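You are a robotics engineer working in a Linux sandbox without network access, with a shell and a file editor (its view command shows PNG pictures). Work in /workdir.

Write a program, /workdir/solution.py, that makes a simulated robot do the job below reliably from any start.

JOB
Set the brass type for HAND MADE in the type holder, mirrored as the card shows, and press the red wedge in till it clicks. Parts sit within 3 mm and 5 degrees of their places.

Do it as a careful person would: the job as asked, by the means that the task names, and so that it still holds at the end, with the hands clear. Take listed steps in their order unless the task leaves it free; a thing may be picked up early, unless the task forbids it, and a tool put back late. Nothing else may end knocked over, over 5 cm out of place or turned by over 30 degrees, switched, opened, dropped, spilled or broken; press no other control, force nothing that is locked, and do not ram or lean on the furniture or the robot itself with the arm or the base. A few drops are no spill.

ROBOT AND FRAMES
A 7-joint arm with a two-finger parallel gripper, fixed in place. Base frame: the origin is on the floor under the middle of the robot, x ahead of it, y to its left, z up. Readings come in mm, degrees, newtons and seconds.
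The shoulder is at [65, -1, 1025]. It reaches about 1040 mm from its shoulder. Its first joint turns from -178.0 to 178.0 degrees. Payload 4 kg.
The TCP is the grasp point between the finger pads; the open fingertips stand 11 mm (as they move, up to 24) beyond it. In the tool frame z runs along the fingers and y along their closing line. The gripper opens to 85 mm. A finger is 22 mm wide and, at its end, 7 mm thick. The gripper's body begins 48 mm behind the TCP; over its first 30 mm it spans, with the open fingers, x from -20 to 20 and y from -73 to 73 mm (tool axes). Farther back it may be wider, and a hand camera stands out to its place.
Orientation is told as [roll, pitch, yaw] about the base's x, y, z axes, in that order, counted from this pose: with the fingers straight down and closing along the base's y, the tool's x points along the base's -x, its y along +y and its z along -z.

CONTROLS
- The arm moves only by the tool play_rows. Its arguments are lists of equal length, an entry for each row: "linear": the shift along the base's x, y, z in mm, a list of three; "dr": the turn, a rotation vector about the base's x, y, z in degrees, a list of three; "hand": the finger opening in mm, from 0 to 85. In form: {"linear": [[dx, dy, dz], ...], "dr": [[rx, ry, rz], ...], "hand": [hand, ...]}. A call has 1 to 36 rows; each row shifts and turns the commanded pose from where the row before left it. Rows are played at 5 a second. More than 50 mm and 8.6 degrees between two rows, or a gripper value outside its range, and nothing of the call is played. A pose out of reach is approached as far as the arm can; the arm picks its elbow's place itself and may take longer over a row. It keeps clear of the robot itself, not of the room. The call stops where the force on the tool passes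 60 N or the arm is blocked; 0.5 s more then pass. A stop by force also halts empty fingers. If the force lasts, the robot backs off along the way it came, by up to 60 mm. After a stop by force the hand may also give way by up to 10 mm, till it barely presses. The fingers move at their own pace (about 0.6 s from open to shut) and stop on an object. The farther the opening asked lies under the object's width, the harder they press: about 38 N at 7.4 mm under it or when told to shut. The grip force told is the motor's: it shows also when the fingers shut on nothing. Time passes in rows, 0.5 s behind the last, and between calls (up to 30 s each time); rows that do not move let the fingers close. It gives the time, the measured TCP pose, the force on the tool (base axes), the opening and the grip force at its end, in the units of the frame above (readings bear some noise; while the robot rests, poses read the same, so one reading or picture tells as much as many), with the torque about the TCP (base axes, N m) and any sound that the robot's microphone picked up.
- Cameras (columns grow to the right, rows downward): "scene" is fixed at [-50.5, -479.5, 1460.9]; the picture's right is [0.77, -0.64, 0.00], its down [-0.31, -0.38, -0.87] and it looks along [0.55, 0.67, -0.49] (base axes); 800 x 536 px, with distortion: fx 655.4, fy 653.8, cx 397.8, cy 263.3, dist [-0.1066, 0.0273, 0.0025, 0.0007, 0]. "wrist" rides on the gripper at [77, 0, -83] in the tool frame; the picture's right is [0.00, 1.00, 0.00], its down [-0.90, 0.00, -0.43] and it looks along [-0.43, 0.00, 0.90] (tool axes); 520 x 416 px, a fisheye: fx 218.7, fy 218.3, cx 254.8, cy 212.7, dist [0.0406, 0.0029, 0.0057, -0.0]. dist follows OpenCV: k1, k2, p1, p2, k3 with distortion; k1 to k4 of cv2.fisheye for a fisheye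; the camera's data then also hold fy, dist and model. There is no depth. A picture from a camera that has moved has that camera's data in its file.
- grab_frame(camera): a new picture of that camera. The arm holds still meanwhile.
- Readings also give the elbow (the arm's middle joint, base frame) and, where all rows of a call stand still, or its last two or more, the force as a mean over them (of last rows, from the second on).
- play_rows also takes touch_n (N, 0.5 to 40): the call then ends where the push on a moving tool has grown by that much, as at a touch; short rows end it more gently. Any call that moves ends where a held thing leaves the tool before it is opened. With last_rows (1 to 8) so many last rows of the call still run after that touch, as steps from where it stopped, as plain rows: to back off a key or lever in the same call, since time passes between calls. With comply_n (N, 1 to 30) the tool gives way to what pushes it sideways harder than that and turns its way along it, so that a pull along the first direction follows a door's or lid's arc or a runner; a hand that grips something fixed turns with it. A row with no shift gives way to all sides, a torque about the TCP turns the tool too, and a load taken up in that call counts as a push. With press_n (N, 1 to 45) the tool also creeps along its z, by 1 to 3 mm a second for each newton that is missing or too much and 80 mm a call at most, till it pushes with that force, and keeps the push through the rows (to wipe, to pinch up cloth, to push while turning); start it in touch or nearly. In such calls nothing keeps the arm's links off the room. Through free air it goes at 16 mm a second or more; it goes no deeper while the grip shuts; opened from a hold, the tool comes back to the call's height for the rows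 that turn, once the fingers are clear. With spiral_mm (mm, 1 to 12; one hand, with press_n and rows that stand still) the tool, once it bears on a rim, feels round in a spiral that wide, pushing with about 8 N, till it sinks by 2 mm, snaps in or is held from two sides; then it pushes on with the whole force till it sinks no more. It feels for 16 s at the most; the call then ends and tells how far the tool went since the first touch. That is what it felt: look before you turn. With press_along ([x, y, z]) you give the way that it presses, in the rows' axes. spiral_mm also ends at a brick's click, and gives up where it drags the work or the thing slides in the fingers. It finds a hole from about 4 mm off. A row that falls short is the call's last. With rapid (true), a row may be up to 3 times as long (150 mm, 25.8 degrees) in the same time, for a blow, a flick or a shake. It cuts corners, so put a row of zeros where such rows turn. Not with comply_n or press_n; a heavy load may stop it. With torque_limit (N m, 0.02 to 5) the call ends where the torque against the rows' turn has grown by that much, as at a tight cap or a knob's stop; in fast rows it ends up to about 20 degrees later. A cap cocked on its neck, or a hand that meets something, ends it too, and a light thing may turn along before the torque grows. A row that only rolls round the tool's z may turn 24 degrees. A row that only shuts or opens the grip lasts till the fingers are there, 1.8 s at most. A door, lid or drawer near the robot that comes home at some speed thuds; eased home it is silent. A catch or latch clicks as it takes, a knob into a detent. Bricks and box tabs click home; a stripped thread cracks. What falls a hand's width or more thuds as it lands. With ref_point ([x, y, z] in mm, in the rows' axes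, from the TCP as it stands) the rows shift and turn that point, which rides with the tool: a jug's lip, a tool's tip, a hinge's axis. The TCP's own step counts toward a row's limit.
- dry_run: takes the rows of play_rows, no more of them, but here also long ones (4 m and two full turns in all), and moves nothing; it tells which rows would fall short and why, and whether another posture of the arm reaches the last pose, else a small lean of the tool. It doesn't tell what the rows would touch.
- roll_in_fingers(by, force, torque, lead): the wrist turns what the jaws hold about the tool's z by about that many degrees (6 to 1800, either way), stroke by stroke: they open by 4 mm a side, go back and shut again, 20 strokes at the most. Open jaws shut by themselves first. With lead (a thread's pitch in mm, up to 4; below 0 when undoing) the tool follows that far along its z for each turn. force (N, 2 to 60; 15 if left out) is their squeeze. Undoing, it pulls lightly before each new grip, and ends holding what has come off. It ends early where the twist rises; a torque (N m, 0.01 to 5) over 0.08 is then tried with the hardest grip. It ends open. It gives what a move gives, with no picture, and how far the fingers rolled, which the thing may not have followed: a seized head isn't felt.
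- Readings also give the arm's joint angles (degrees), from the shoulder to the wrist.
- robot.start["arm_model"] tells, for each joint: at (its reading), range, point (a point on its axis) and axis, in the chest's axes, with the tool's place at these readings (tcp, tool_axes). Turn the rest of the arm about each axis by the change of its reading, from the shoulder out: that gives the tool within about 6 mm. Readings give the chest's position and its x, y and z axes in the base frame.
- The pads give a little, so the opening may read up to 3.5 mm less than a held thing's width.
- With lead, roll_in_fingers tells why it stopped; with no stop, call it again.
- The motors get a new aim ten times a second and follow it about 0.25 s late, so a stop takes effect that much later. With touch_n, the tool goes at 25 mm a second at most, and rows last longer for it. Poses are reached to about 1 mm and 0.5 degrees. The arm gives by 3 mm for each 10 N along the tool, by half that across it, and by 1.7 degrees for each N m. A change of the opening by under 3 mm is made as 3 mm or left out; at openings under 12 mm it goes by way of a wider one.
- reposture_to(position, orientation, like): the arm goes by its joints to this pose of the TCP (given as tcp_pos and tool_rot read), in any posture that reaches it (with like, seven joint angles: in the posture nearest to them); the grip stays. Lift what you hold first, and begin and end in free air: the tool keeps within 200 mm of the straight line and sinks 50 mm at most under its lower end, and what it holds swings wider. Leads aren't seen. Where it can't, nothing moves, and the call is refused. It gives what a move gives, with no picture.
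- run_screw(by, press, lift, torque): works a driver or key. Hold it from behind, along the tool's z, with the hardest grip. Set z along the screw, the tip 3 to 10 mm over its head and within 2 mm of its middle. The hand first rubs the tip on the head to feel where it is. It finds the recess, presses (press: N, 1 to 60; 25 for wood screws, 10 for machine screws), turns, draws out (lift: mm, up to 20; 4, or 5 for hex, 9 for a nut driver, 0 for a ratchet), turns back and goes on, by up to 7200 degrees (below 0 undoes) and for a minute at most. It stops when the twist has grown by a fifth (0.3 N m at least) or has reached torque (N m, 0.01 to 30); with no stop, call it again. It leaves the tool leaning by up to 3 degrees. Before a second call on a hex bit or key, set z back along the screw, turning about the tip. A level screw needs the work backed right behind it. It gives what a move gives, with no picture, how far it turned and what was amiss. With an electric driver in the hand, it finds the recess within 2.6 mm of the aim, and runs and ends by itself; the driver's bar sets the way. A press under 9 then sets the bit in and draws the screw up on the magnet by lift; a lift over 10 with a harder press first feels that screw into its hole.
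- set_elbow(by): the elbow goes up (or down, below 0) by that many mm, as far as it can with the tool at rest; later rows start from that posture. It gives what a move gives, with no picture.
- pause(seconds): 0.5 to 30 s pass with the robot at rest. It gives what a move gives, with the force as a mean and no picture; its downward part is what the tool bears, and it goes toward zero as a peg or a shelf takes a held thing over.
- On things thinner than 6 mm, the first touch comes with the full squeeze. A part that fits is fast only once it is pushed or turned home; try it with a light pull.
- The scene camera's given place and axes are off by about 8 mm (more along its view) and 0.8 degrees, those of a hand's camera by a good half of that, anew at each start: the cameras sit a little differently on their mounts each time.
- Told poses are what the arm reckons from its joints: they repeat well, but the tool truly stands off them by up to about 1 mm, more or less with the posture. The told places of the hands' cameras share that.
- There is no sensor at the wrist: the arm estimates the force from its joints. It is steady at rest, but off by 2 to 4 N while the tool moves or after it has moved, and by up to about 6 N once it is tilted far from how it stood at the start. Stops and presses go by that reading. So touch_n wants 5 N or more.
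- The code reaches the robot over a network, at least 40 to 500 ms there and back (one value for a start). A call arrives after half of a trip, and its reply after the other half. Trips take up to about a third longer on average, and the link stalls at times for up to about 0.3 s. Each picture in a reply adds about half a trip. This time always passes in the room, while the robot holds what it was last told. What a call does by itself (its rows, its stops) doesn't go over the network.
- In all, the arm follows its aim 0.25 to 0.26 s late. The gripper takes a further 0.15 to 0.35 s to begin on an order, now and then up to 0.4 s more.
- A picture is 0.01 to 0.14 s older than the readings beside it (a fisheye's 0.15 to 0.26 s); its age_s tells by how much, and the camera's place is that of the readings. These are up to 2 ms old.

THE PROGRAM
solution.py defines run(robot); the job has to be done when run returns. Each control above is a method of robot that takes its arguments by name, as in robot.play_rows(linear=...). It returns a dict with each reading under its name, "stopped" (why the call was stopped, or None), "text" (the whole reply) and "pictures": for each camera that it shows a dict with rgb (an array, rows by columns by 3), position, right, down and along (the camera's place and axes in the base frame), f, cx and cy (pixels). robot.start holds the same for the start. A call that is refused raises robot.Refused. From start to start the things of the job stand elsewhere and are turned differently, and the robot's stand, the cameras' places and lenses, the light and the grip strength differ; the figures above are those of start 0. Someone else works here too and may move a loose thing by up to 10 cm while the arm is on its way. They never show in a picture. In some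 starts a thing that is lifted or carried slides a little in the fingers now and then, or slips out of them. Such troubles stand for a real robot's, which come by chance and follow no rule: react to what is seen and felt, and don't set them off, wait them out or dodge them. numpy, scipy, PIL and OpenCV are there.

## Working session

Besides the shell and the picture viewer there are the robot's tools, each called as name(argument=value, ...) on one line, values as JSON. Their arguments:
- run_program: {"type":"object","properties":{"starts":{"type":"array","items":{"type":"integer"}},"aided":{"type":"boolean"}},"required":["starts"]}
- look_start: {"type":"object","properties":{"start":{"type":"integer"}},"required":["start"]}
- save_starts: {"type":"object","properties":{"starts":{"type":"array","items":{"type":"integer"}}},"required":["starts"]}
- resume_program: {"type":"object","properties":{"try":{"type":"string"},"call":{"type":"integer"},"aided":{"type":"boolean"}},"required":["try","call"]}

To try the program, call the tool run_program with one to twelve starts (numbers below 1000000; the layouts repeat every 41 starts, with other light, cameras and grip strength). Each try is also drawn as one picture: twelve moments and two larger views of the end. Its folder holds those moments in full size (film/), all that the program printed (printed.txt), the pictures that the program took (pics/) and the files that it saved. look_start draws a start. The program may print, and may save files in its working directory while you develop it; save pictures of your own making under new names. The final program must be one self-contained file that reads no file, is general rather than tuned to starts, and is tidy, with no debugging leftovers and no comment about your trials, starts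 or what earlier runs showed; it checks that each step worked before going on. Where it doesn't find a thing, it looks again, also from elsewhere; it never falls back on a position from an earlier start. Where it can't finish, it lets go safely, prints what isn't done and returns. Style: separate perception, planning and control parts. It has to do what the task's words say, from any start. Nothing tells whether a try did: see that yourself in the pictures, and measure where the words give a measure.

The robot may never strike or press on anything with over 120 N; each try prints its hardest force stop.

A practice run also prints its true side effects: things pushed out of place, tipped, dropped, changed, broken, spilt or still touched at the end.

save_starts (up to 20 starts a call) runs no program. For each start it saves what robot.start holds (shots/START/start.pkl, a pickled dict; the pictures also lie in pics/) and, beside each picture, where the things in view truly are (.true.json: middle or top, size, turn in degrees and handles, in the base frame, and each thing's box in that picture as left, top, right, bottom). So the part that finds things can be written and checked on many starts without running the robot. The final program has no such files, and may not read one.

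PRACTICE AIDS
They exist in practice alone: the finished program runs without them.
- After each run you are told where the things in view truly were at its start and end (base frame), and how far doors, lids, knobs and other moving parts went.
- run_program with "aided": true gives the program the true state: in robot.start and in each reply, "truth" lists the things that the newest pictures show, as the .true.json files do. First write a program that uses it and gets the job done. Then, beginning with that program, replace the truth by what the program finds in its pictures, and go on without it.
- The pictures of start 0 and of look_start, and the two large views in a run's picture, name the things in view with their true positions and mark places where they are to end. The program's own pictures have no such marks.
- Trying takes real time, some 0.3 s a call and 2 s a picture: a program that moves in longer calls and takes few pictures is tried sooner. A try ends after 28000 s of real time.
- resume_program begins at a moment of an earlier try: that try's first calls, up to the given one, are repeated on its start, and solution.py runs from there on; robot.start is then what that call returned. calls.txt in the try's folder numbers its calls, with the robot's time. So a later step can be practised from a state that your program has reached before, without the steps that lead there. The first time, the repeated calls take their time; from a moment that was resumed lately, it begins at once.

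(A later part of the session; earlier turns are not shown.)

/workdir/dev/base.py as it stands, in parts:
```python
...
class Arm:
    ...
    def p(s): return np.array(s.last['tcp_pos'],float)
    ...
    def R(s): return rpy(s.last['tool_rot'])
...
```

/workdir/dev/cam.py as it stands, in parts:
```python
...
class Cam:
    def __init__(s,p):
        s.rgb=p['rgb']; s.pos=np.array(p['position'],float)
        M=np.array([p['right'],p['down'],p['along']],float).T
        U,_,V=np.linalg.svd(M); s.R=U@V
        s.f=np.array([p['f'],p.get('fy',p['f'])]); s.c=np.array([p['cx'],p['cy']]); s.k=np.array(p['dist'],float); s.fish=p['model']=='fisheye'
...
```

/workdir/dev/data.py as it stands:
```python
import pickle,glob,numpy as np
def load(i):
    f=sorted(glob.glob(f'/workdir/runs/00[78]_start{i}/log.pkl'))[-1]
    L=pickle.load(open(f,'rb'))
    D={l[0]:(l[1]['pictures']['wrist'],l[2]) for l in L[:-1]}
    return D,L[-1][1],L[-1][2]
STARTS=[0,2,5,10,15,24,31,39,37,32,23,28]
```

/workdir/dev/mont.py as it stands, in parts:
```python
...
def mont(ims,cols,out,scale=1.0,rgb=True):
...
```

View /workdir/pics/a.png

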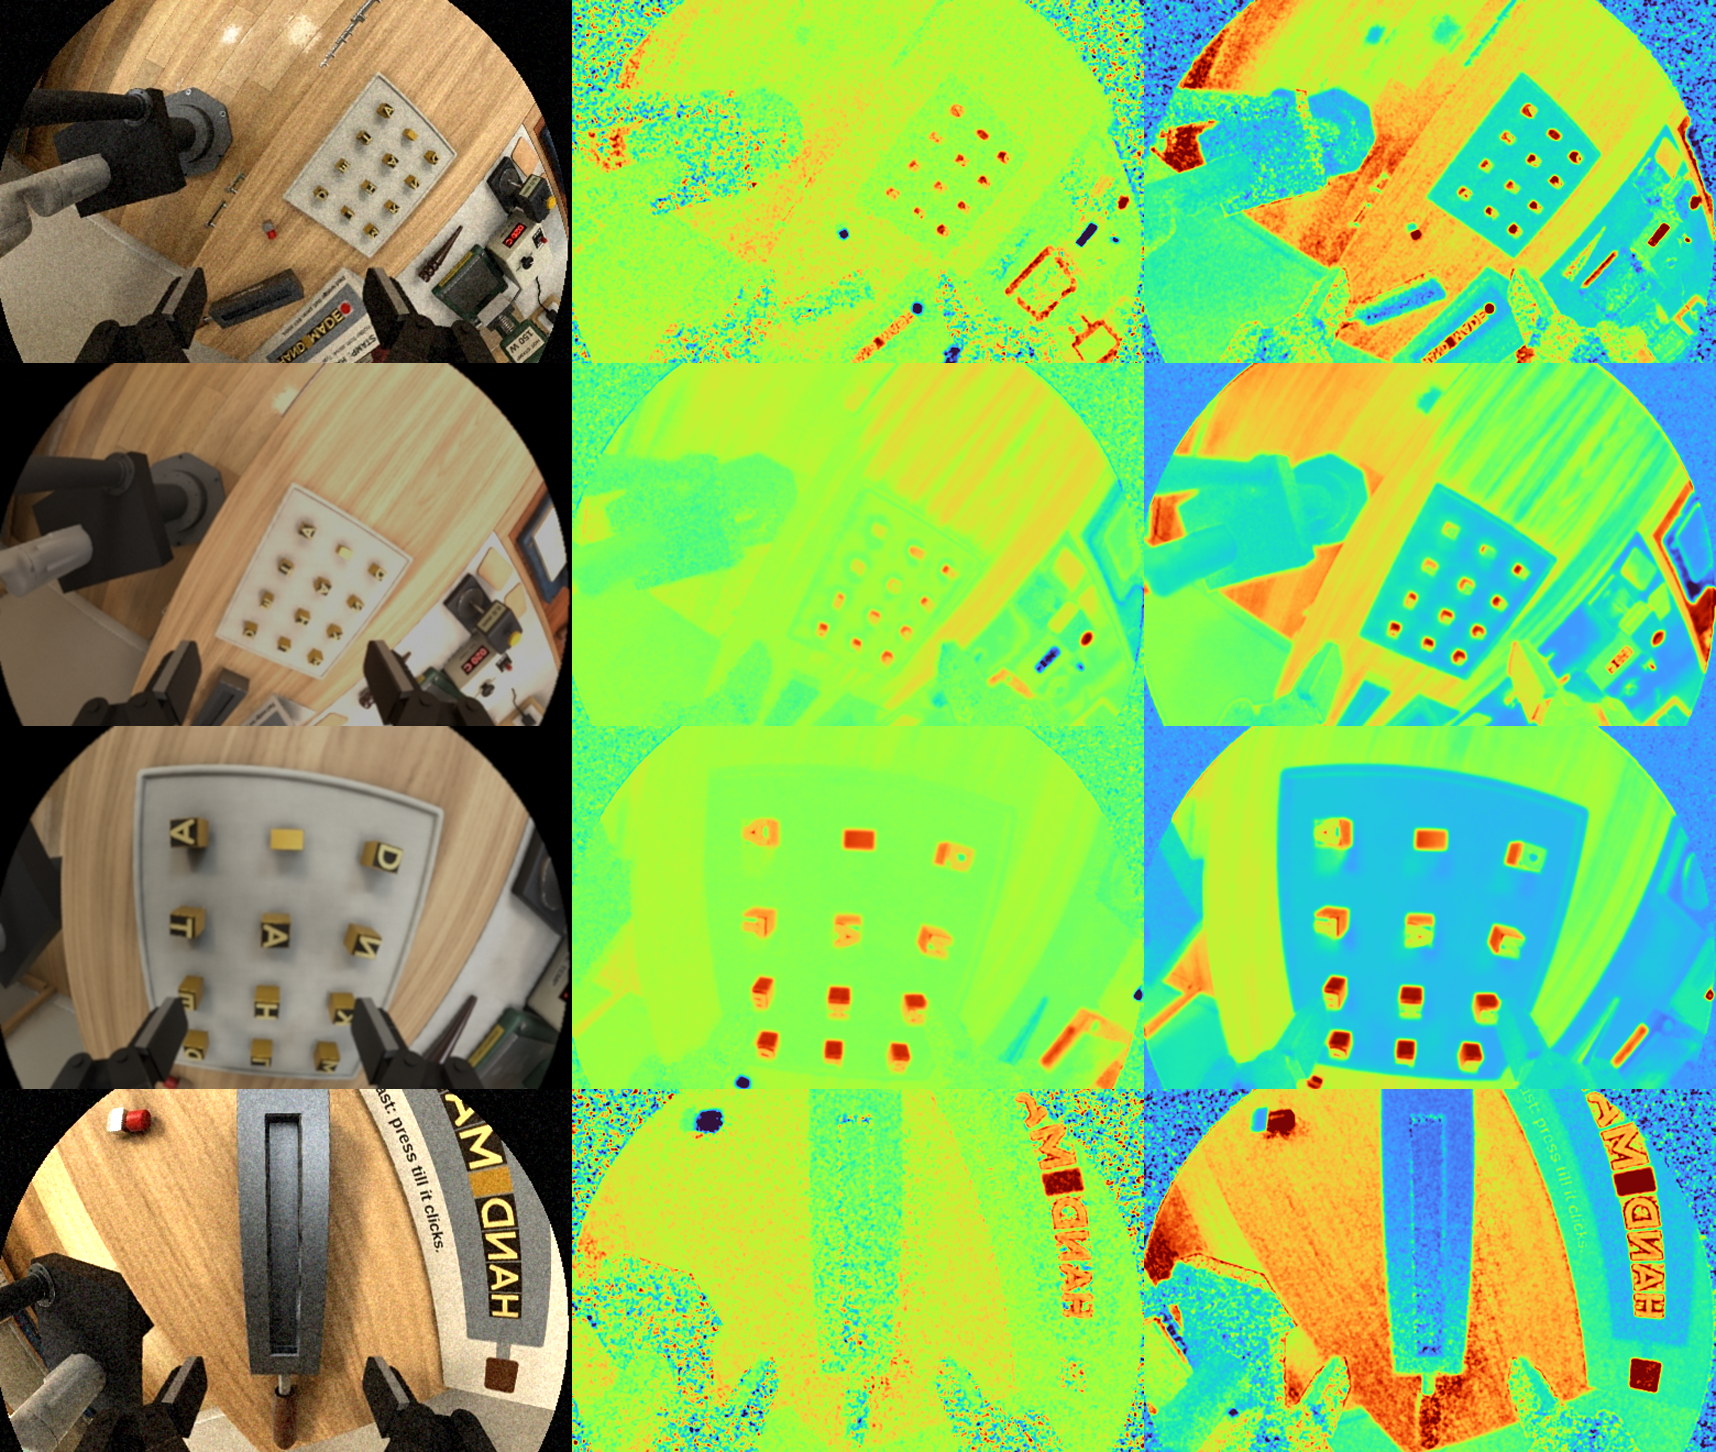

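```bash
mkdir -p /workdir/src; cd /workdir; cat > src/a_parts.py <<'E'
"""Set brass type for HAND MADE in the type holder and lock it with the wedge.

The file has four parts: the dimensions of the parts, perception (pictures to
poses), planning (poses to grasps) and control (grasps to motions), and last
the job that ties them together. Lengths are in mm, angles in degrees.
"""
from dataclasses import dataclass, replace
from functools import lru_cache

import cv2
import numpy as np
from scipy import ndimage
from scipy.optimize import least_squares
from scipy.spatial.transform import Rotation

# ============================================================================
# The parts
# ============================================================================

TEXT = "HAND MADE"                  # set from the handle's end of the slot on
BLANK, WEDGE = " ", "wedge"

# A block's frame: origin under its middle, x across the letter, y up the letter.
WIDTH = {"H": 15.0, "A": 16.0, "N": 15.0, "D": 15.0, "M": 18.0, "E": 13.0,
         "T": 14.0, "L": 13.0, "K": 15.0, BLANK: 11.0, WEDGE: 16.0}
DEPTH = 17.0                        # of every block and of the wedge, across the slot
BODY_HEIGHT, FACE_HEIGHT = 20.0, 23.0
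STROKE, LETTER_HEIGHT = 2.6, 13.4
TWO_WAY = ("H", "N", BLANK, WEDGE)  # these look the same after a half turn

_STEM, _LEFT_STEM = [(1, -1), (1, 1)], [(-1, -1), (-1, 1)]
_BOWL = [(-np.sin(a), np.cos(a)) for a in np.linspace(0, np.pi, 11)]
GLYPHS = {                          # middle lines of the strokes, mirrored as type is
    "H": [_STEM, _LEFT_STEM, [(-1, 0), (1, 0)]],
    "A": [[(-1, -1), (0, 1), (1, -1)], [(-0.45, -0.42), (0.45, -0.42)]],
    "N": [_STEM, _LEFT_STEM, [(-1, -1), (1, 1)]],
    "D": [_STEM, [(1, 1)] + _BOWL + [(1, -1)]],
    "M": [_STEM, _LEFT_STEM, [(-1, 1), (0, -0.48), (1, 1)]],
    "E": [_STEM, [(-1, 1), (1, 1)], [(-1, -1), (1, -1)], [(-0.6, 0), (1, 0)]],
    "T": [[(-1, 1), (1, 1)], [(0, -1), (0, 1)]],
    "L": [_STEM, [(-1, -1), (1, -1)]],
    "K": [_STEM, [(1, -0.15), (-1, 1)], [(0.25, 0.25), (-1, -1)]],
}

# The wedge, standing: a steel foot tapered at its bottom, a neck, a red knob.
TAPER_TOP, FOOT_TOP, NECK_TOP, KNOB_TOP = 5.0, 14.0, 17.0, 31.0
NECK_RADIUS, KNOB_RADIUS = 5.0, 7.0

# The holder's frame: origin in the middle of its top, x toward the handle.
HOLDER_LENGTH, HOLDER_WIDTH, HOLDER_HEIGHT = 187.5, 50.5, 36.0
HANDLE_END = 204.0
SLOT_LENGTH, SLOT_DEPTH = 151.0, 9.0
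TRAY_FLOOR = 5.0                    # over the bench

UP = np.array([0.0, 0.0, 1.0])


def turn(axis, degrees):
    """Rotation matrix about "x", "y" or "z"."""
    c, s = np.cos(np.radians(degrees)), np.sin(np.radians(degrees))
    return np.array({"x": [[1, 0, 0], [0, c, -s], [0, s, c]],
                     "y": [[c, 0, s], [0, 1, 0], [-s, 0, c]],
                     "z": [[c, -s, 0], [s, c, 0], [0, 0, 1]]}[axis], float)


def heading(degrees):
    return turn("z", degrees)[:, 0]


def bearing(vector):
    return float(np.degrees(np.arctan2(vector[1], vector[0])))


def wrap(degrees, period=360.0):
    return (degrees + period / 2) % period - period / 2


def at_height(point, z):
    return np.array([point[0], point[1], z], float)


def apart(a, b):
    """Level distance between two points."""
    return float(np.hypot(a[0] - b[0], a[1] - b[1]))


def grid(xs, ys, z=0.0):
    """Points (rows by y, columns by x) of a level grid."""
    x, y = np.meshgrid(xs, ys)
    return np.stack([x, y, np.full(x.shape, float(z))], -1)


def span(half, step):
    """Evenly spaced values from about -half to half, with 0 among them."""
    n = int(round(half / step))
    return np.arange(-n, n + 1) * float(step)


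@dataclass(frozen=True)
class Pose:
    """A frame: its origin and its axes (columns)."""
    p: np.ndarray
    R: np.ndarray

    @staticmethod
    def level(point, yaw):
        return Pose(np.asarray(point, float), turn("z", yaw))

    @property
    def yaw(self):
        return bearing(self.R[:, 0])

    def out(self, points):
        return np.asarray(points, float) @ self.R.T + self.p

    def into(self, points):
        return (np.asarray(points, float) - self.p) @ self.R

    def __matmul__(self, other):
        return Pose(self.out(other.p), self.R @ other.R)

    def inverse(self):
        return Pose(-self.p @ self.R, self.R.T)

    def shifted(self, by):
        return Pose(self.p + by, self.R)

    def nudged(self, dx, dy, dyaw):
        """Shifted level and turned about the vertical through the origin."""
        return Pose(self.p + [dx, dy, 0.0], turn("z", dyaw) @ self.R)


IDENTITY = Pose(np.zeros(3), np.eye(3))
E
cat > src/b_view.py <<'E'


# ============================================================================
# Perception
# ============================================================================

class View:
    """A wrist picture with the camera's pose and the hand's state when it was taken."""

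    def __init__(self, picture, tool, opening, mount=IDENTITY):
        axes = np.array([picture["right"], picture["down"], picture["along"]], float).T
        self.told = Pose(np.array(picture["position"], float), Rotation.from_matrix(axes).as_matrix())
        self.camera = self.told @ mount
        self.tool, self.opening = tool, opening
        self.focal = np.array([picture["f"], picture.get("fy", picture["f"])], float)
        self.centre = np.array([picture["cx"], picture["cy"]], float)
        self.dist = np.array(picture["dist"], float)[:4]
        self.rgb = np.asarray(picture["rgb"], np.float32)
        self.level = float(np.median(self.rgb[:len(self.rgb) // 2]))
        self.grey = self.rgb[..., :2].mean(-1) / self.level
        red, green, blue = np.log(cv2.GaussianBlur(self.rgb, (0, 0), 0.7) + 0.04 * self.level + 1).transpose(2, 0, 1)
        self.warmth = red - blue            # high on wood and brass, low on steel and tray
        self.gold = 2 * green - red - blue  # high on brass, far below zero on red

    def pixels(self, points, camera=None):
        q = (camera or self.camera).into(points)
        r = np.hypot(q[..., 0], q[..., 1]) + 1e-9
        angle = np.arctan2(r, q[..., 2])
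        bent = angle * np.polyval([*self.dist[::-1], 1.0], angle ** 2)
        return q[..., :2] * (bent / r)[..., None] * self.focal + self.centre

    def hit(self, pixel, z):
        """Where the ray of a pixel meets the height z."""
        m = (np.asarray(pixel, float) - self.centre) / self.focal
        bent = angle = np.hypot(*m) + 1e-9
        for _ in range(8):
            angle = bent / np.polyval([*self.dist[::-1], 1.0], angle ** 2)
        ray = self.camera.R @ [*(m / bent * np.sin(angle)), np.cos(angle)]
        return self.camera.p + ray * (z - self.camera.p[2]) / ray[2]

    def sees(self, points):
        """Which points are inside the picture and not behind the gripper."""
        uv = self.pixels(points)
        rows, cols = self.grey.shape
        ok = ((uv > 2) & (uv < [cols - 3, rows - 3])).all(-1)
        ok &= np.linalg.norm(uv - self.centre, axis=-1) < 0.48 * cols
        eye, target = self.tool.into(self.camera.p), self.tool.into(points)
        for face in (FINGER_WIDTH / 2 + 2, -FINGER_WIDTH / 2):
            share = (eye[0] - face) / np.maximum(eye[0] - target[..., 0], 1e-6)
            _, y, z = np.moveaxis(eye + (target - eye) * share[..., None], -1, 0)
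            on_finger = (z < fingertip(self.opening) + 2) & (np.abs(y) > self.opening / 2 - 1)
            ok &= ~((share < 1) & (on_finger | (z < -20)))
        return ok

    def sample(self, image, points):
        """The values of one of this view's images at points in the room."""
        uv = self.pixels(points)
        where = [uv[..., 1], uv[..., 0]]
        if image.ndim == 2:
            return ndimage.map_coordinates(image, where, order=1, mode="nearest")
        return np.stack([ndimage.map_coordinates(c, where, order=1, mode="nearest")
                         for c in np.moveaxis(image, -1, 0)], -1)

    def slant(self, point):
        """The angle from the vertical at which a point is seen."""
        return float(np.degrees(np.arctan2(apart(point, self.camera.p), self.camera.p[2] - point[2])))


def standardised(values):
    values = values - values.mean(-1, keepdims=True)
    return values / (np.linalg.norm(values, axis=-1, keepdims=True) + 1e-9)


def peaks(score, least, spacing):
    """(row, column) of the local maxima over a least value, best first."""
    found = np.argwhere((score >= ndimage.maximum_filter(score, spacing)) & (score > least))
    return sorted(map(tuple, found), key=lambda rc: -score[rc])


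# ---------------------------------------------------------------- letters

def glyph_shade(letter, points, blur):
    """1 on the letter's face and 0 on the dark shoulder, at points of the block's frame."""
    half = np.array([WIDTH[letter] / 2 - STROKE, (LETTER_HEIGHT - STROKE) / 2])
    xy = points[..., :2]
    distance = np.full(xy.shape[:-1], np.inf)
    for stroke in GLYPHS[letter]:
        corners = np.array(stroke, float) * half
        for a, b in zip(corners, corners[1:]):
            along = np.clip((xy - a) @ (b - a) / ((b - a) @ (b - a)), 0, 1)
            off = xy - a - along[..., None] * (b - a)
            square_ended = np.abs(b - a).min() < 1e-6
            distance = np.minimum(distance, np.abs(off).max(-1) if square_ended else np.linalg.norm(off, axis=-1))
    return 0.5 + 0.5 * np.tanh((STROKE / 2 - distance) / blur)


def glyph_extent(letter):
    return np.array([WIDTH[letter] / 2 - 0.8, LETTER_HEIGHT / 2 + 0.7])


@lru_cache(None)
def glyph_patch(letter):
    """Points on a letter's face, and the shades expected there."""
    half = glyph_extent(letter)
    points = grid(span(half[0], 0.4), span(half[1], 0.4), FACE_HEIGHT).reshape(-1, 3)
    return points, standardised(glyph_shade(letter, points, 0.7))


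GLYPH_STEP, GLYPH_REACH = 0.75, 14


@lru_cache(None)
def glyph_bank():
    """Every letter at every tenth degree: names, zero-mean shades and masks."""
    axis = span(GLYPH_REACH * GLYPH_STEP, GLYPH_STEP)
    points = grid(axis, axis).reshape(-1, 3)
    names, shades, masks = [], [], []
    for letter in GLYPHS:
        for yaw in range(0, 180 if letter in TWO_WAY else 360, 10):
            local = points @ turn("z", yaw)
            mask = (np.abs(local[:, :2]) <= glyph_extent(letter)).all(1)
            shade = np.zeros(len(points))
            shade[mask] = standardised(glyph_shade(letter, local[mask], 0.9))
            names.append((letter, yaw))
            shades.append(shade)
            masks.append(mask)
    return names, np.array(shades, np.float32), np.array(masks, np.float32)


def glyph_misfit(view, letter, pose):
    points, shades = glyph_patch(letter)
    return standardised(view.sample(view.grey, pose.out(points))) - shades


def correlation(misfit):
    return 1 - 0.5 * float(misfit @ misfit)


def descend(misfit, steps, rounds=12):
    """Gauss-Newton from zero, with central differences of the given sizes."""
    steps = np.asarray(steps, float)
    x = np.zeros(len(steps))
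    now = misfit(x)
    for _ in range(rounds):
        slopes = np.stack([(misfit(x + d) - misfit(x - d)) / 2 for d in np.diag(steps)], 1)
        move = -np.linalg.lstsq(slopes, now, rcond=None)[0]
        move /= max(1.0, np.abs(move).max() / 5)
        for share in (1.0, 0.4, 0.1):
            then = misfit(x + share * move * steps)
            if then @ then < now @ now:
                break
        else:
            break
        x, now = x + share * move * steps, then
        if np.abs(share * move).max() < 0.03:
            break
    return x, now


@dataclass(frozen=True)
class Part:
    """A block or the wedge as it was seen."""
    kind: str
    pose: Pose
    score: float = 1.0

    @property
    def middle(self):
        return self.pose.out([0, 0, (KNOB_TOP if self.kind == WEDGE else BODY_HEIGHT) / 2])

    @property
    def upright(self):
        return self.pose.R[2, 2] > 0.9


def fit_letter(view, letter, pose):
    x, misfit = descend(lambda x: glyph_misfit(view, letter, pose.nudged(*x)), [0.2, 0.2, 1.5])
    return Part(letter, pose.nudged(*x), correlation(misfit))


def read_letter(view, face, radius=6.0):
    """The letter that fits best near the middle of a face (a pose with z out of the face)."""
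    names, shades, masks = glyph_bank()
    axis = span(radius + GLYPH_REACH * GLYPH_STEP, GLYPH_STEP)
    image = view.sample(view.grey, face.out(grid(axis, axis)))
    windows = np.lib.stride_tricks.sliding_window_view(image, (2 * GLYPH_REACH + 1,) * 2)
    shifts = len(windows)
    windows = windows.reshape(shifts * shifts, -1)
    count = masks.sum(1)
    spread = windows ** 2 @ masks.T - (windows @ masks.T) ** 2 / count
    scores = windows @ shades.T / np.sqrt(np.maximum(spread, 0) + count * (0.05 * image.mean()) ** 2)
    best = None
    for template in np.argsort(-scores.max(0))[:6]:
        row, col = divmod(int(scores[:, template].argmax()), shifts)
        letter, yaw = names[template]
        start = Pose.level([axis[col + GLYPH_REACH], axis[row + GLYPH_REACH], -FACE_HEIGHT], yaw)
        x, misfit = descend(lambda x: glyph_misfit(view, letter, face @ start.nudged(*x)), [0.2, 0.2, 1.5])
        if best is None or correlation(misfit) > best.score:
            best = Part(letter, face @ start.nudged(*x), correlation(misfit))
    return best


# ---------------------------------------------------------------- spots of colour

def top_view(view, z, step, slant=50.0):
    """A level grid at height z under the camera, and which of its points are in view."""
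    reach = (view.camera.p[2] - z) * np.tan(np.radians(slant))
    axis = span(reach, step)
    points = grid(axis, axis) + at_height(view.camera.p, z)
    return points, view.sees(points) & (np.hypot(*np.meshgrid(axis, axis)) < reach)


def spot_contrast(image, step, inner, outer):
    """By how much small spots exceed the brighter part of the ring around them."""
    smooth = cv2.GaussianBlur(image, (0, 0), inner / step)
    ring = [ndimage.shift(smooth, heading(a)[:2] * outer / step, order=0, mode="nearest") for a in range(0, 360, 30)]
    return smooth - np.sort(ring, 0)[-3]


def brass_spots(view, z):
    """Places at height z where something of a block's size and colour shows."""
    step = 2.0
    points, seen = top_view(view, z, step)
    gold = spot_contrast(view.sample(view.gold, points), step, 4.0, 24.0)
    warmth = spot_contrast(view.sample(view.warmth, points), step, 4.0, 24.0)
    score = np.where(seen & (gold > 0.02), gold + 0.4 * warmth, 0)
    return [points[rc] for rc in peaks(score, 0.13, 11)]


def red_spots(view, z):
    """Places at height z where something of the knob's size and colour shows."""
    step = 1.5
    points, seen = top_view(view, z, step)
    red = spot_contrast(-view.sample(view.gold, points), step, 3.0, 18.0)
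    return [points[rc] for rc in peaks(np.where(seen, red, 0), 0.25, 15)]


def bench_height(first, second):
    """The height at which two views from different places agree best."""
    middle = (first.camera.p + second.camera.p) / 2

    def agreement(z):
        reach = 0.6 * (middle[2] - z)
        points = grid(span(reach, reach / 70), span(reach, reach / 70)) + at_height(middle, z)
        seen = first.sees(points) & second.sees(points)
        detail = []
        for view in (first, second):
            image = np.log(view.sample(view.grey, points) + 0.1)
            fine = cv2.GaussianBlur(image, (0, 0), 1) - cv2.GaussianBlur(image, (0, 0), 4)
            detail.append(standardised(np.tanh(fine[seen] / 0.03)))
        return float(detail[0] @ detail[1]) if seen.sum() > 2000 else -1.0

    rough = max(middle[2] - np.geomspace(150, 600, 70), key=agreement)
    return float(max(rough + span(8, 1), key=agreement))


def calibrate_mount(views, sightings, face_z):
    """The camera's true seat on the hand, from letters that were seen from several sides.

    sightings are (view index, letter index, pixel). Returns the correction of the told camera
    pose, the letters' height and each sighting's remaining error in pixels. A shift along the
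    tool can't be told from a change of that height, and is left for a touch to settle.
    """
    which, letter, pixel = (np.array(column) for column in zip(*sightings))
    places = np.array([np.median([views[v].hit(uv, face_z)[:2] for v, uv in zip(which[letter == k], pixel[letter == k])], 0)
                       for k in range(letter.max() + 1)])
    across = views[0].told.R.T @ views[0].tool.R[:, :2]

    def mount_of(x):
        return Pose(across @ x[:2], Rotation.from_rotvec(x[2:5], degrees=True).as_matrix())

    def errors(x):
        points = np.column_stack([places + x[6:].reshape(-1, 2), np.full(len(places), face_z + x[5])])
        mount, out = mount_of(x), np.zeros(pixel.shape)
        for v, view in enumerate(views):
            rows = which == v
            out[rows] = view.pixels(points[letter[rows]], view.told @ mount) - pixel[rows]
        return out.ravel()

    x = least_squares(errors, np.zeros(6 + places.size)).x
    x = least_squares(errors, x, loss="cauchy", f_scale=0.4).x
    return mount_of(x), face_z + x[5], np.linalg.norm(errors(x).reshape(-1, 2), axis=1)
E
cat > src/c_hand.py <<'E'


FINGER_WIDTH = 22.0
TOOL_DOWN = np.diag([-1.0, 1.0, -1.0])


def fingertip(opening):
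    """How far the fingertips stand beyond the TCP; they swing on links."""
    return float(np.sqrt(57.15 ** 2 - (opening / 2 - 5.3) ** 2) - 33.0)
E
cat > dev/lib.py <<'E'
import sys; sys.path.insert(0,'/workdir/dev')
import glob
exec(''.join(open(f).read() for f in sorted(glob.glob('/workdir/src/*.py'))))
from data import *; from mont import mont
def toolpose(r): return Pose(np.array(r['tcp_pos'],float),Rotation.from_euler('xyz',r['tool_rot'],degrees=True).as_matrix()@TOOL_DOWN)
def mk(d,mount=IDENTITY): return View(d[0],toolpose(d[1]),d[1]['grip_width'],mount)
def tname(t): return t['name'].split()[1].upper() if 'letter' in t['name'] else ' '
E
cat > dev/t1.py <<'E'
from lib import *
import time
for i in STARTS:
    D,T,S=load(i); B=[t for t in T if 'block' in t['name']]
    V={k:mk(d) for k,d in D.items()}
    t0=time.time(); bh=[bench_height(V['s0'],V['s1']),bench_height(V['s1'],V['s2'])]; t1=time.time()
    out=[]
    for k in ('s0','s1','t0','t1','t4'):
        sp=brass_spots(V[k],903)
        vis=[b for b in B if V[k].sees(np.array(b['centre'])[None])[0] and V[k].slant(b['centre'])<48]
        out.append((len(vis),sum(any(apart(p,b['centre'])<10 for p in sp) for b in vis),sum(all(apart(p,b['centre'])>10 for b in B) for p in sp)))
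    w=[t for t in T if 'wedge' in t['name']][0]
    rs=[[round(apart(p,w['centre'])) for p in red_spots(V[k],893)] for k in ('s0','s1','s2','w0')]
    print(i,np.round(bh),'%.1fs'%(t1-t0),out,rs)
    views=[V[f't{k}'] for k in range(6)]; sight=[]; bad=0; sc=[]; t0=time.time()
    for v,view in enumerate(views):
        for k,b in enumerate([b for b in B if tname(b)!=' ']):
            c=at_height(b['centre'],913)
            if view.slant(c)>42 or not view.sees(c+np.array([[9,9,0],[-9,9,0],[9,-9,0],[-9,-9,0]])).all(): continue
            r=read_letter(view,Pose.level(c,0),8); sc.append(r.score)
            if r.kind!=tname(b) or abs(wrap(r.pose.yaw-b['yaw'],180 if r.kind in TWO_WAY else 360))>5: bad+=1; print('   bad',v,tname(b),r.kind,r.pose.yaw,b['yaw'],r.score,view.slant(c)); continue
            sight.append((v,k,view.pixels(r.pose.out([0,0,23]))))
    t1=time.time()
    m,z,e=calibrate_mount(views,sight,913)
    print('    n',len(sight),'score',np.percentile(sc,[0,10,50]).round(2),'%.1fs'%(t1-t0),'mount',(views[0].tool.R.T@views[0].told.R@m.p).round(2),Rotation.from_matrix(m.R).as_rotvec(degrees=True).round(2),'z',z.round(2),'err',np.percentile(e,[50,90,100]).round(2))
    pickle.dump((m.p,m.R,z),open(f'/workdir/dev/cal{i}.pkl','wb'))
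E
cd dev; python3 t1.py
```

```text
0 [1060.  887.] 1.8s [(2, 2, 1), (12, 12, 0), (12, 11, 1), (12, 12, 0), (10, 8, 3)] [[438, 473], [11], [155, 8, 454], [9]]
   bad 3 T L 91.77873361501388 -93.0 0.8476457682476919 34.57564973063959
   bad 5 D D 78.58286659330123 87.0 0.8451046100647543 40.45742802099641
    n 46 score [0.79 0.83 0.9 ] 2.2s mount [-1.22 -2.87  0.  ] [ 0.09 -0.    0.72] z 912.23 err [0.15 0.25 0.49]
2 [897. 895.] 1.8s [(12, 7, 6), (3, 3, 8), (11, 11, 0), (12, 12, 0), (10, 10, 1)] [[], [255, 2], [7], [4]]
   bad 3 T L 130.02524802606848 -53.0 0.8609373175892976 33.94785040726323
   bad 4 D D -53.052843062514214 -48.0 0.8207568620259552 39.00890807286671
   bad 5 D D 120.57680824137563 127.0 0.8171317170799298 39.1968085370766
    n 45 score [0.78 0.82 0.9 ] 2.7s mount [-5.82 -8.04  0.  ] [-0.52  3.13 -5.76] z 923.05 err [0.14 0.29 0.37]
5 [880. 884.] 1.8s [(12, 12, 16), (3, 3, 23), (12, 5, 7), (12, 5, 7), (10, 5, 6)] [[235, 8, 341, 349, 188, 197, 268, 244], [216, 10, 316, 457, 261, 349, 470, 500, 296, 411, 280, 307, 380, 309, 385, 367, 372, 304, 170], [560, 221, 297, 241, 577, 352, 600, 293, 277, 319, 393, 595, 343, 602, 302, 367, 279], [9]]
   bad 3 T L 136.5105132075771 -48.0 0.8227443588475138 33.2292714991535
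   bad 5 D D 123.70829103855348 132.0 0.8602650818645703 38.49316007669729
    n 46 score [0.71 0.82 0.9 ] 2.6s mount [-2.17 -9.03  0.  ] [-0.05  2.06 -5.08] z 906.67 err [0.16 0.28 0.43]
10 [890. 887.] 1.8s [(12, 12, 0), (0, 0, 10), (11, 11, 1), (12, 12, 0), (10, 10, 1)] [[11], [168, 422], [], [8]]
   bad 2 T L -136.4117362114611 -47.0 0.8284228517985137 38.793150226496245
   bad 3 T L 135.96941806777912 -47.0 0.8456273285579856 33.60127235566485
   bad 5 D D 127.23094436097442 133.0 0.8692362820362849 39.288771499378804
    n 45 score [0.76 0.84 0.91] 2.5s mount [ 4.75 -0.13  0.  ] [-0.02 -0.41  0.97] z 912.2 err [0.17 0.34 0.57]
15 [892. 894.] 1.6s [(12, 12, 1), (8, 8, 11), (12, 12, 0), (12, 12, 0), (9, 9, 1)] [[15], [204, 13], [9, 528], [11]]
   bad 0 D D 149.17465063881414 155.0 0.8493473584900441 35.18970131755978
   bad 0 L L 102.93017424207467 160.0 0.7984825529053077 40.092981156615124
   bad 0 K T -59.20478361464806 -18.0 0.8097582641297029 39.06205658813652
   bad 1 L L -20.230444163258646 160.0 0.831669243701846 40.86238727238151
   bad 2 D D -25.5727352909302 -20.0 0.8370032144287524 35.31592402706977
   bad 3 N L -159.9998880972351 -26.0 0.8178446718002038 38.71640821044707
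    n 45 score [0.75 0.81 0.89] 2.5s mount [-1.3  -5.46 -0.  ] [-0.22  2.62 -4.43] z 917.99 err [0.19 0.35 0.51]
24 [863. 896.] 1.8s [(0, 0, 0), (11, 11, 0), (11, 11, 0), (12, 11, 1), (11, 11, 0)] [[22, 244, 168, 290, 265, 353], [9], [348, 4], [2]]
   bad 2 E L -109.57270847603041 -14.0 0.7727619488743205 38.564733527070636
   bad 3 N L 76.55089946774856 -106.0 0.8446433491783122 33.88308397797814
   bad 3 T L 80.44089215873868 -105.0 0.8561483834955612 35.34269357310872
   bad 4 A L -154.03991429348244 -98.0 0.8265314463660013 36.47092969217661
    n 42 score [0.77 0.83 0.9 ] 2.2s mount [-5.93 14.32  0.  ] [ 0.07 -3.64  7.66] z 922.39 err [0.24 0.32 0.53]
31 [896. 893.] 1.7s [(12, 9, 6), (6, 6, 8), (12, 9, 3), (12, 11, 1), (9, 5, 4)] [[233, 14], [218, 11, 462], [9], [9]]
   bad 0 K L 118.16054338686426 -36.0 0.7546708397665578 39.52428900334038
   bad 3 T L 141.45011834346064 -43.0 0.8770001666364008 32.17736079599573
   bad 4 A L -108.99839585378092 -36.0 0.8032460394140649 38.14080693386701
    n 46 score [0.75 0.79 0.9 ] 2.3s mount [-3.12  1.37  0.  ] [-0.13  0.79 -0.69] z 917.04 err [0.25 0.47 0.62]
39 [898. 884.] 1.8s [(11, 11, 2), (11, 11, 6), (12, 12, 0), (12, 12, 0), (9, 9, 0)] [[20], [293, 8], [2], [7]]
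   bad 3 T L 123.67779308817033 -58.0 0.8660731818367366 32.48914670062083
    n 47 score [0.78 0.84 0.91] 2.5s mount [-2.29 12.    0.  ] [-0.48 -2.85  6.42] z 921.05 err [0.28 0.47 0.74]
37 [892. 885.] 1.7s [(12, 12, 0), (9, 9, 7), (12, 12, 0), (11, 11, 0), (9, 9, 1)] [[], [206, 5], [9], [6]]
   bad 0 D D 123.59487740751688 139.0 0.7584416565802402 38.5769322212205
   bad 0 L L -33.58466503495282 144.0 0.7801180985626672 38.146405253931334
   bad 0 K T -74.51646761034335 -34.0 0.7881058388936781 39.33296523012155
   bad 1 E L -45.76931045964846 50.0 0.7551041588576588 37.467529659277005
   bad 1 L L -39.03722934951476 144.0 0.7739176515362681 41.98037472826021
   bad 2 D D -44.51617722434321 -36.0 0.7565240217061272 38.59825871459782
   bad 2 T L -134.91762068786838 -41.0 0.8073694154796891 39.21030262837924
   bad 3 N L -170.16756713352646 -42.0 0.8082673280234374 37.556855143921375
   bad 3 A L 169.78648351725224 -34.0 0.7942441046144393 30.986700311326253
   bad 3 T L 142.1041797114089 -41.0 0.852645218606076 30.338989098817926
   bad 4 E L -129.26405250925274 50.0 0.795963319103216 35.98814950074538
    n 40 score [0.74 0.77 0.86] 2.6s mount [-0.87  3.7  -0.  ] [ 0.52 -1.39  3.14] z 912.62 err [0.14 0.28 0.4 ]
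32 [891. 888.] 1.6s [(11, 0, 12), (3, 1, 5), (12, 7, 5), (12, 6, 6), (9, 4, 5)] [[7], [249, 11], [], [11]]
   bad 3 T L -130.2489644405346 -45.0 0.8496529565409316 32.50739400453219
   bad 4 A L -110.77907415115017 -38.0 0.8000431083624828 37.79339469853718
    n 46 score [0.78 0.81 0.91] 2.4s mount [-1.22  6.05  0.  ] [-0.25  0.17  0.14] z 913.7 err [0.17 0.69 0.89]
23 [888. 883.] 1.7s [(11, 1, 13), (12, 5, 10), (12, 7, 5), (12, 7, 5), (9, 3, 8)] [[16], [175, 15], [167, 15], [13]]
   bad 0 D D 134.8362363046232 143.0 0.8040655027570737 35.53516034155249
   bad 0 L L 89.36108533284681 148.0 0.7653280259105162 40.15664775007444
   bad 0 K L 120.5894179224299 -30.0 0.7516791397920903 39.18992341541892
   bad 1 E L -50.255215757346036 54.0 0.7867326552775167 38.571478918916206
   bad 1 L L -35.764104612737 148.0 0.7719429267033076 41.452832311322474
   bad 2 D D -37.055092146996536 -32.0 0.8164945141793635 35.480329321741365
   bad 2 T L -59.4947936521758 -37.0 0.7755689948406598 39.031277212083495
   bad 3 N L -174.55427779079147 -38.0 0.7753976774839536 38.55551532809071
    n 43 score [0.75 0.78 0.85] 2.5s mount [-6.04 20.23  0.  ] [-0.35 -4.66 10.82] z 914.49 err [0.17 0.3  0.54]
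28 [876. 876.] 1.8s [(12, 4, 9), (12, 12, 9), (12, 6, 6), (12, 6, 6), (9, 4, 8)] [[], [243, 627, 3, 605], [249, 9, 529], [7]]
   bad 0 D D 137.84846273656032 149.0 0.7847997546535411 34.90040881795359
   bad 0 L L 141.49326057822228 154.0 0.7209919837247806 40.29654225204107
   bad 0 K L 69.43084306393992 -24.0 0.6845485430729854 39.16879223944631
   bad 1 E T -129.94395379047458 60.0 0.7210264707752889 38.41826723433559
   bad 1 L L -28.637808863653195 154.0 0.7351684731795021 40.935224929748486
   bad 1 T T 148.79998291776369 -31.0 0.7521666170159594 32.629676028201466
   bad 2 D D -33.86763263667555 -26.0 0.7600350202261208 34.871979074905916
   bad 2 T L -66.06733078998259 -31.0 0.7732431221020063 38.83901510931668
   bad 3 N T -28.137320461483117 -32.0 0.7443487289073938 38.752531601452745
   bad 3 A L -167.08703679556263 -24.0 0.7526697995073012 30.11635328680413
   bad 3 T L -119.70188093353482 -31.0 0.8247153079936083 26.921495408013076
   bad 4 A L -5.520759894834263 -24.0 0.7509288945150131 38.58870946654889
   bad 4 K L 152.99898474438072 -24.0 0.6948675125474038 28.163772314636557
   bad 5 D D 143.23387819789036 149.0 0.8293710234868007 25.98667187423245
    n 38 score [0.65 0.72 0.81] 2.7s mount [2.28 2.44 0.  ] [-0.39 -0.2  -0.58] z 900.82 err [0.2  0.4  0.53]
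```

```bash
cd /workdir/dev; cat > t2.py <<'E'
from lib import *
ims=[]
for i in (0,5,37,28):
    D,T,S=load(i); B=[t for t in T if 'block' in t['name']]
    view=mk(D['t3' if i!=0 else 't5'])
    for b in B[:10]:
        P=Pose.level(at_height(b['centre'],913),b['yaw']).out(grid(span(18,.2),-span(18,.2)))
        im=np.ascontiguousarray(np.clip(view.sample(view.rgb,P)*150/view.level,0,255).astype(np.uint8)); cv2.putText(im,'%d'%view.slant(b['centre']),(2,14),0,0.5,(0,0,255)); ims.append(im)
mont(ims,10,'../pics/a.png')
E
python3 t2.py
```

```text
(no output)
```

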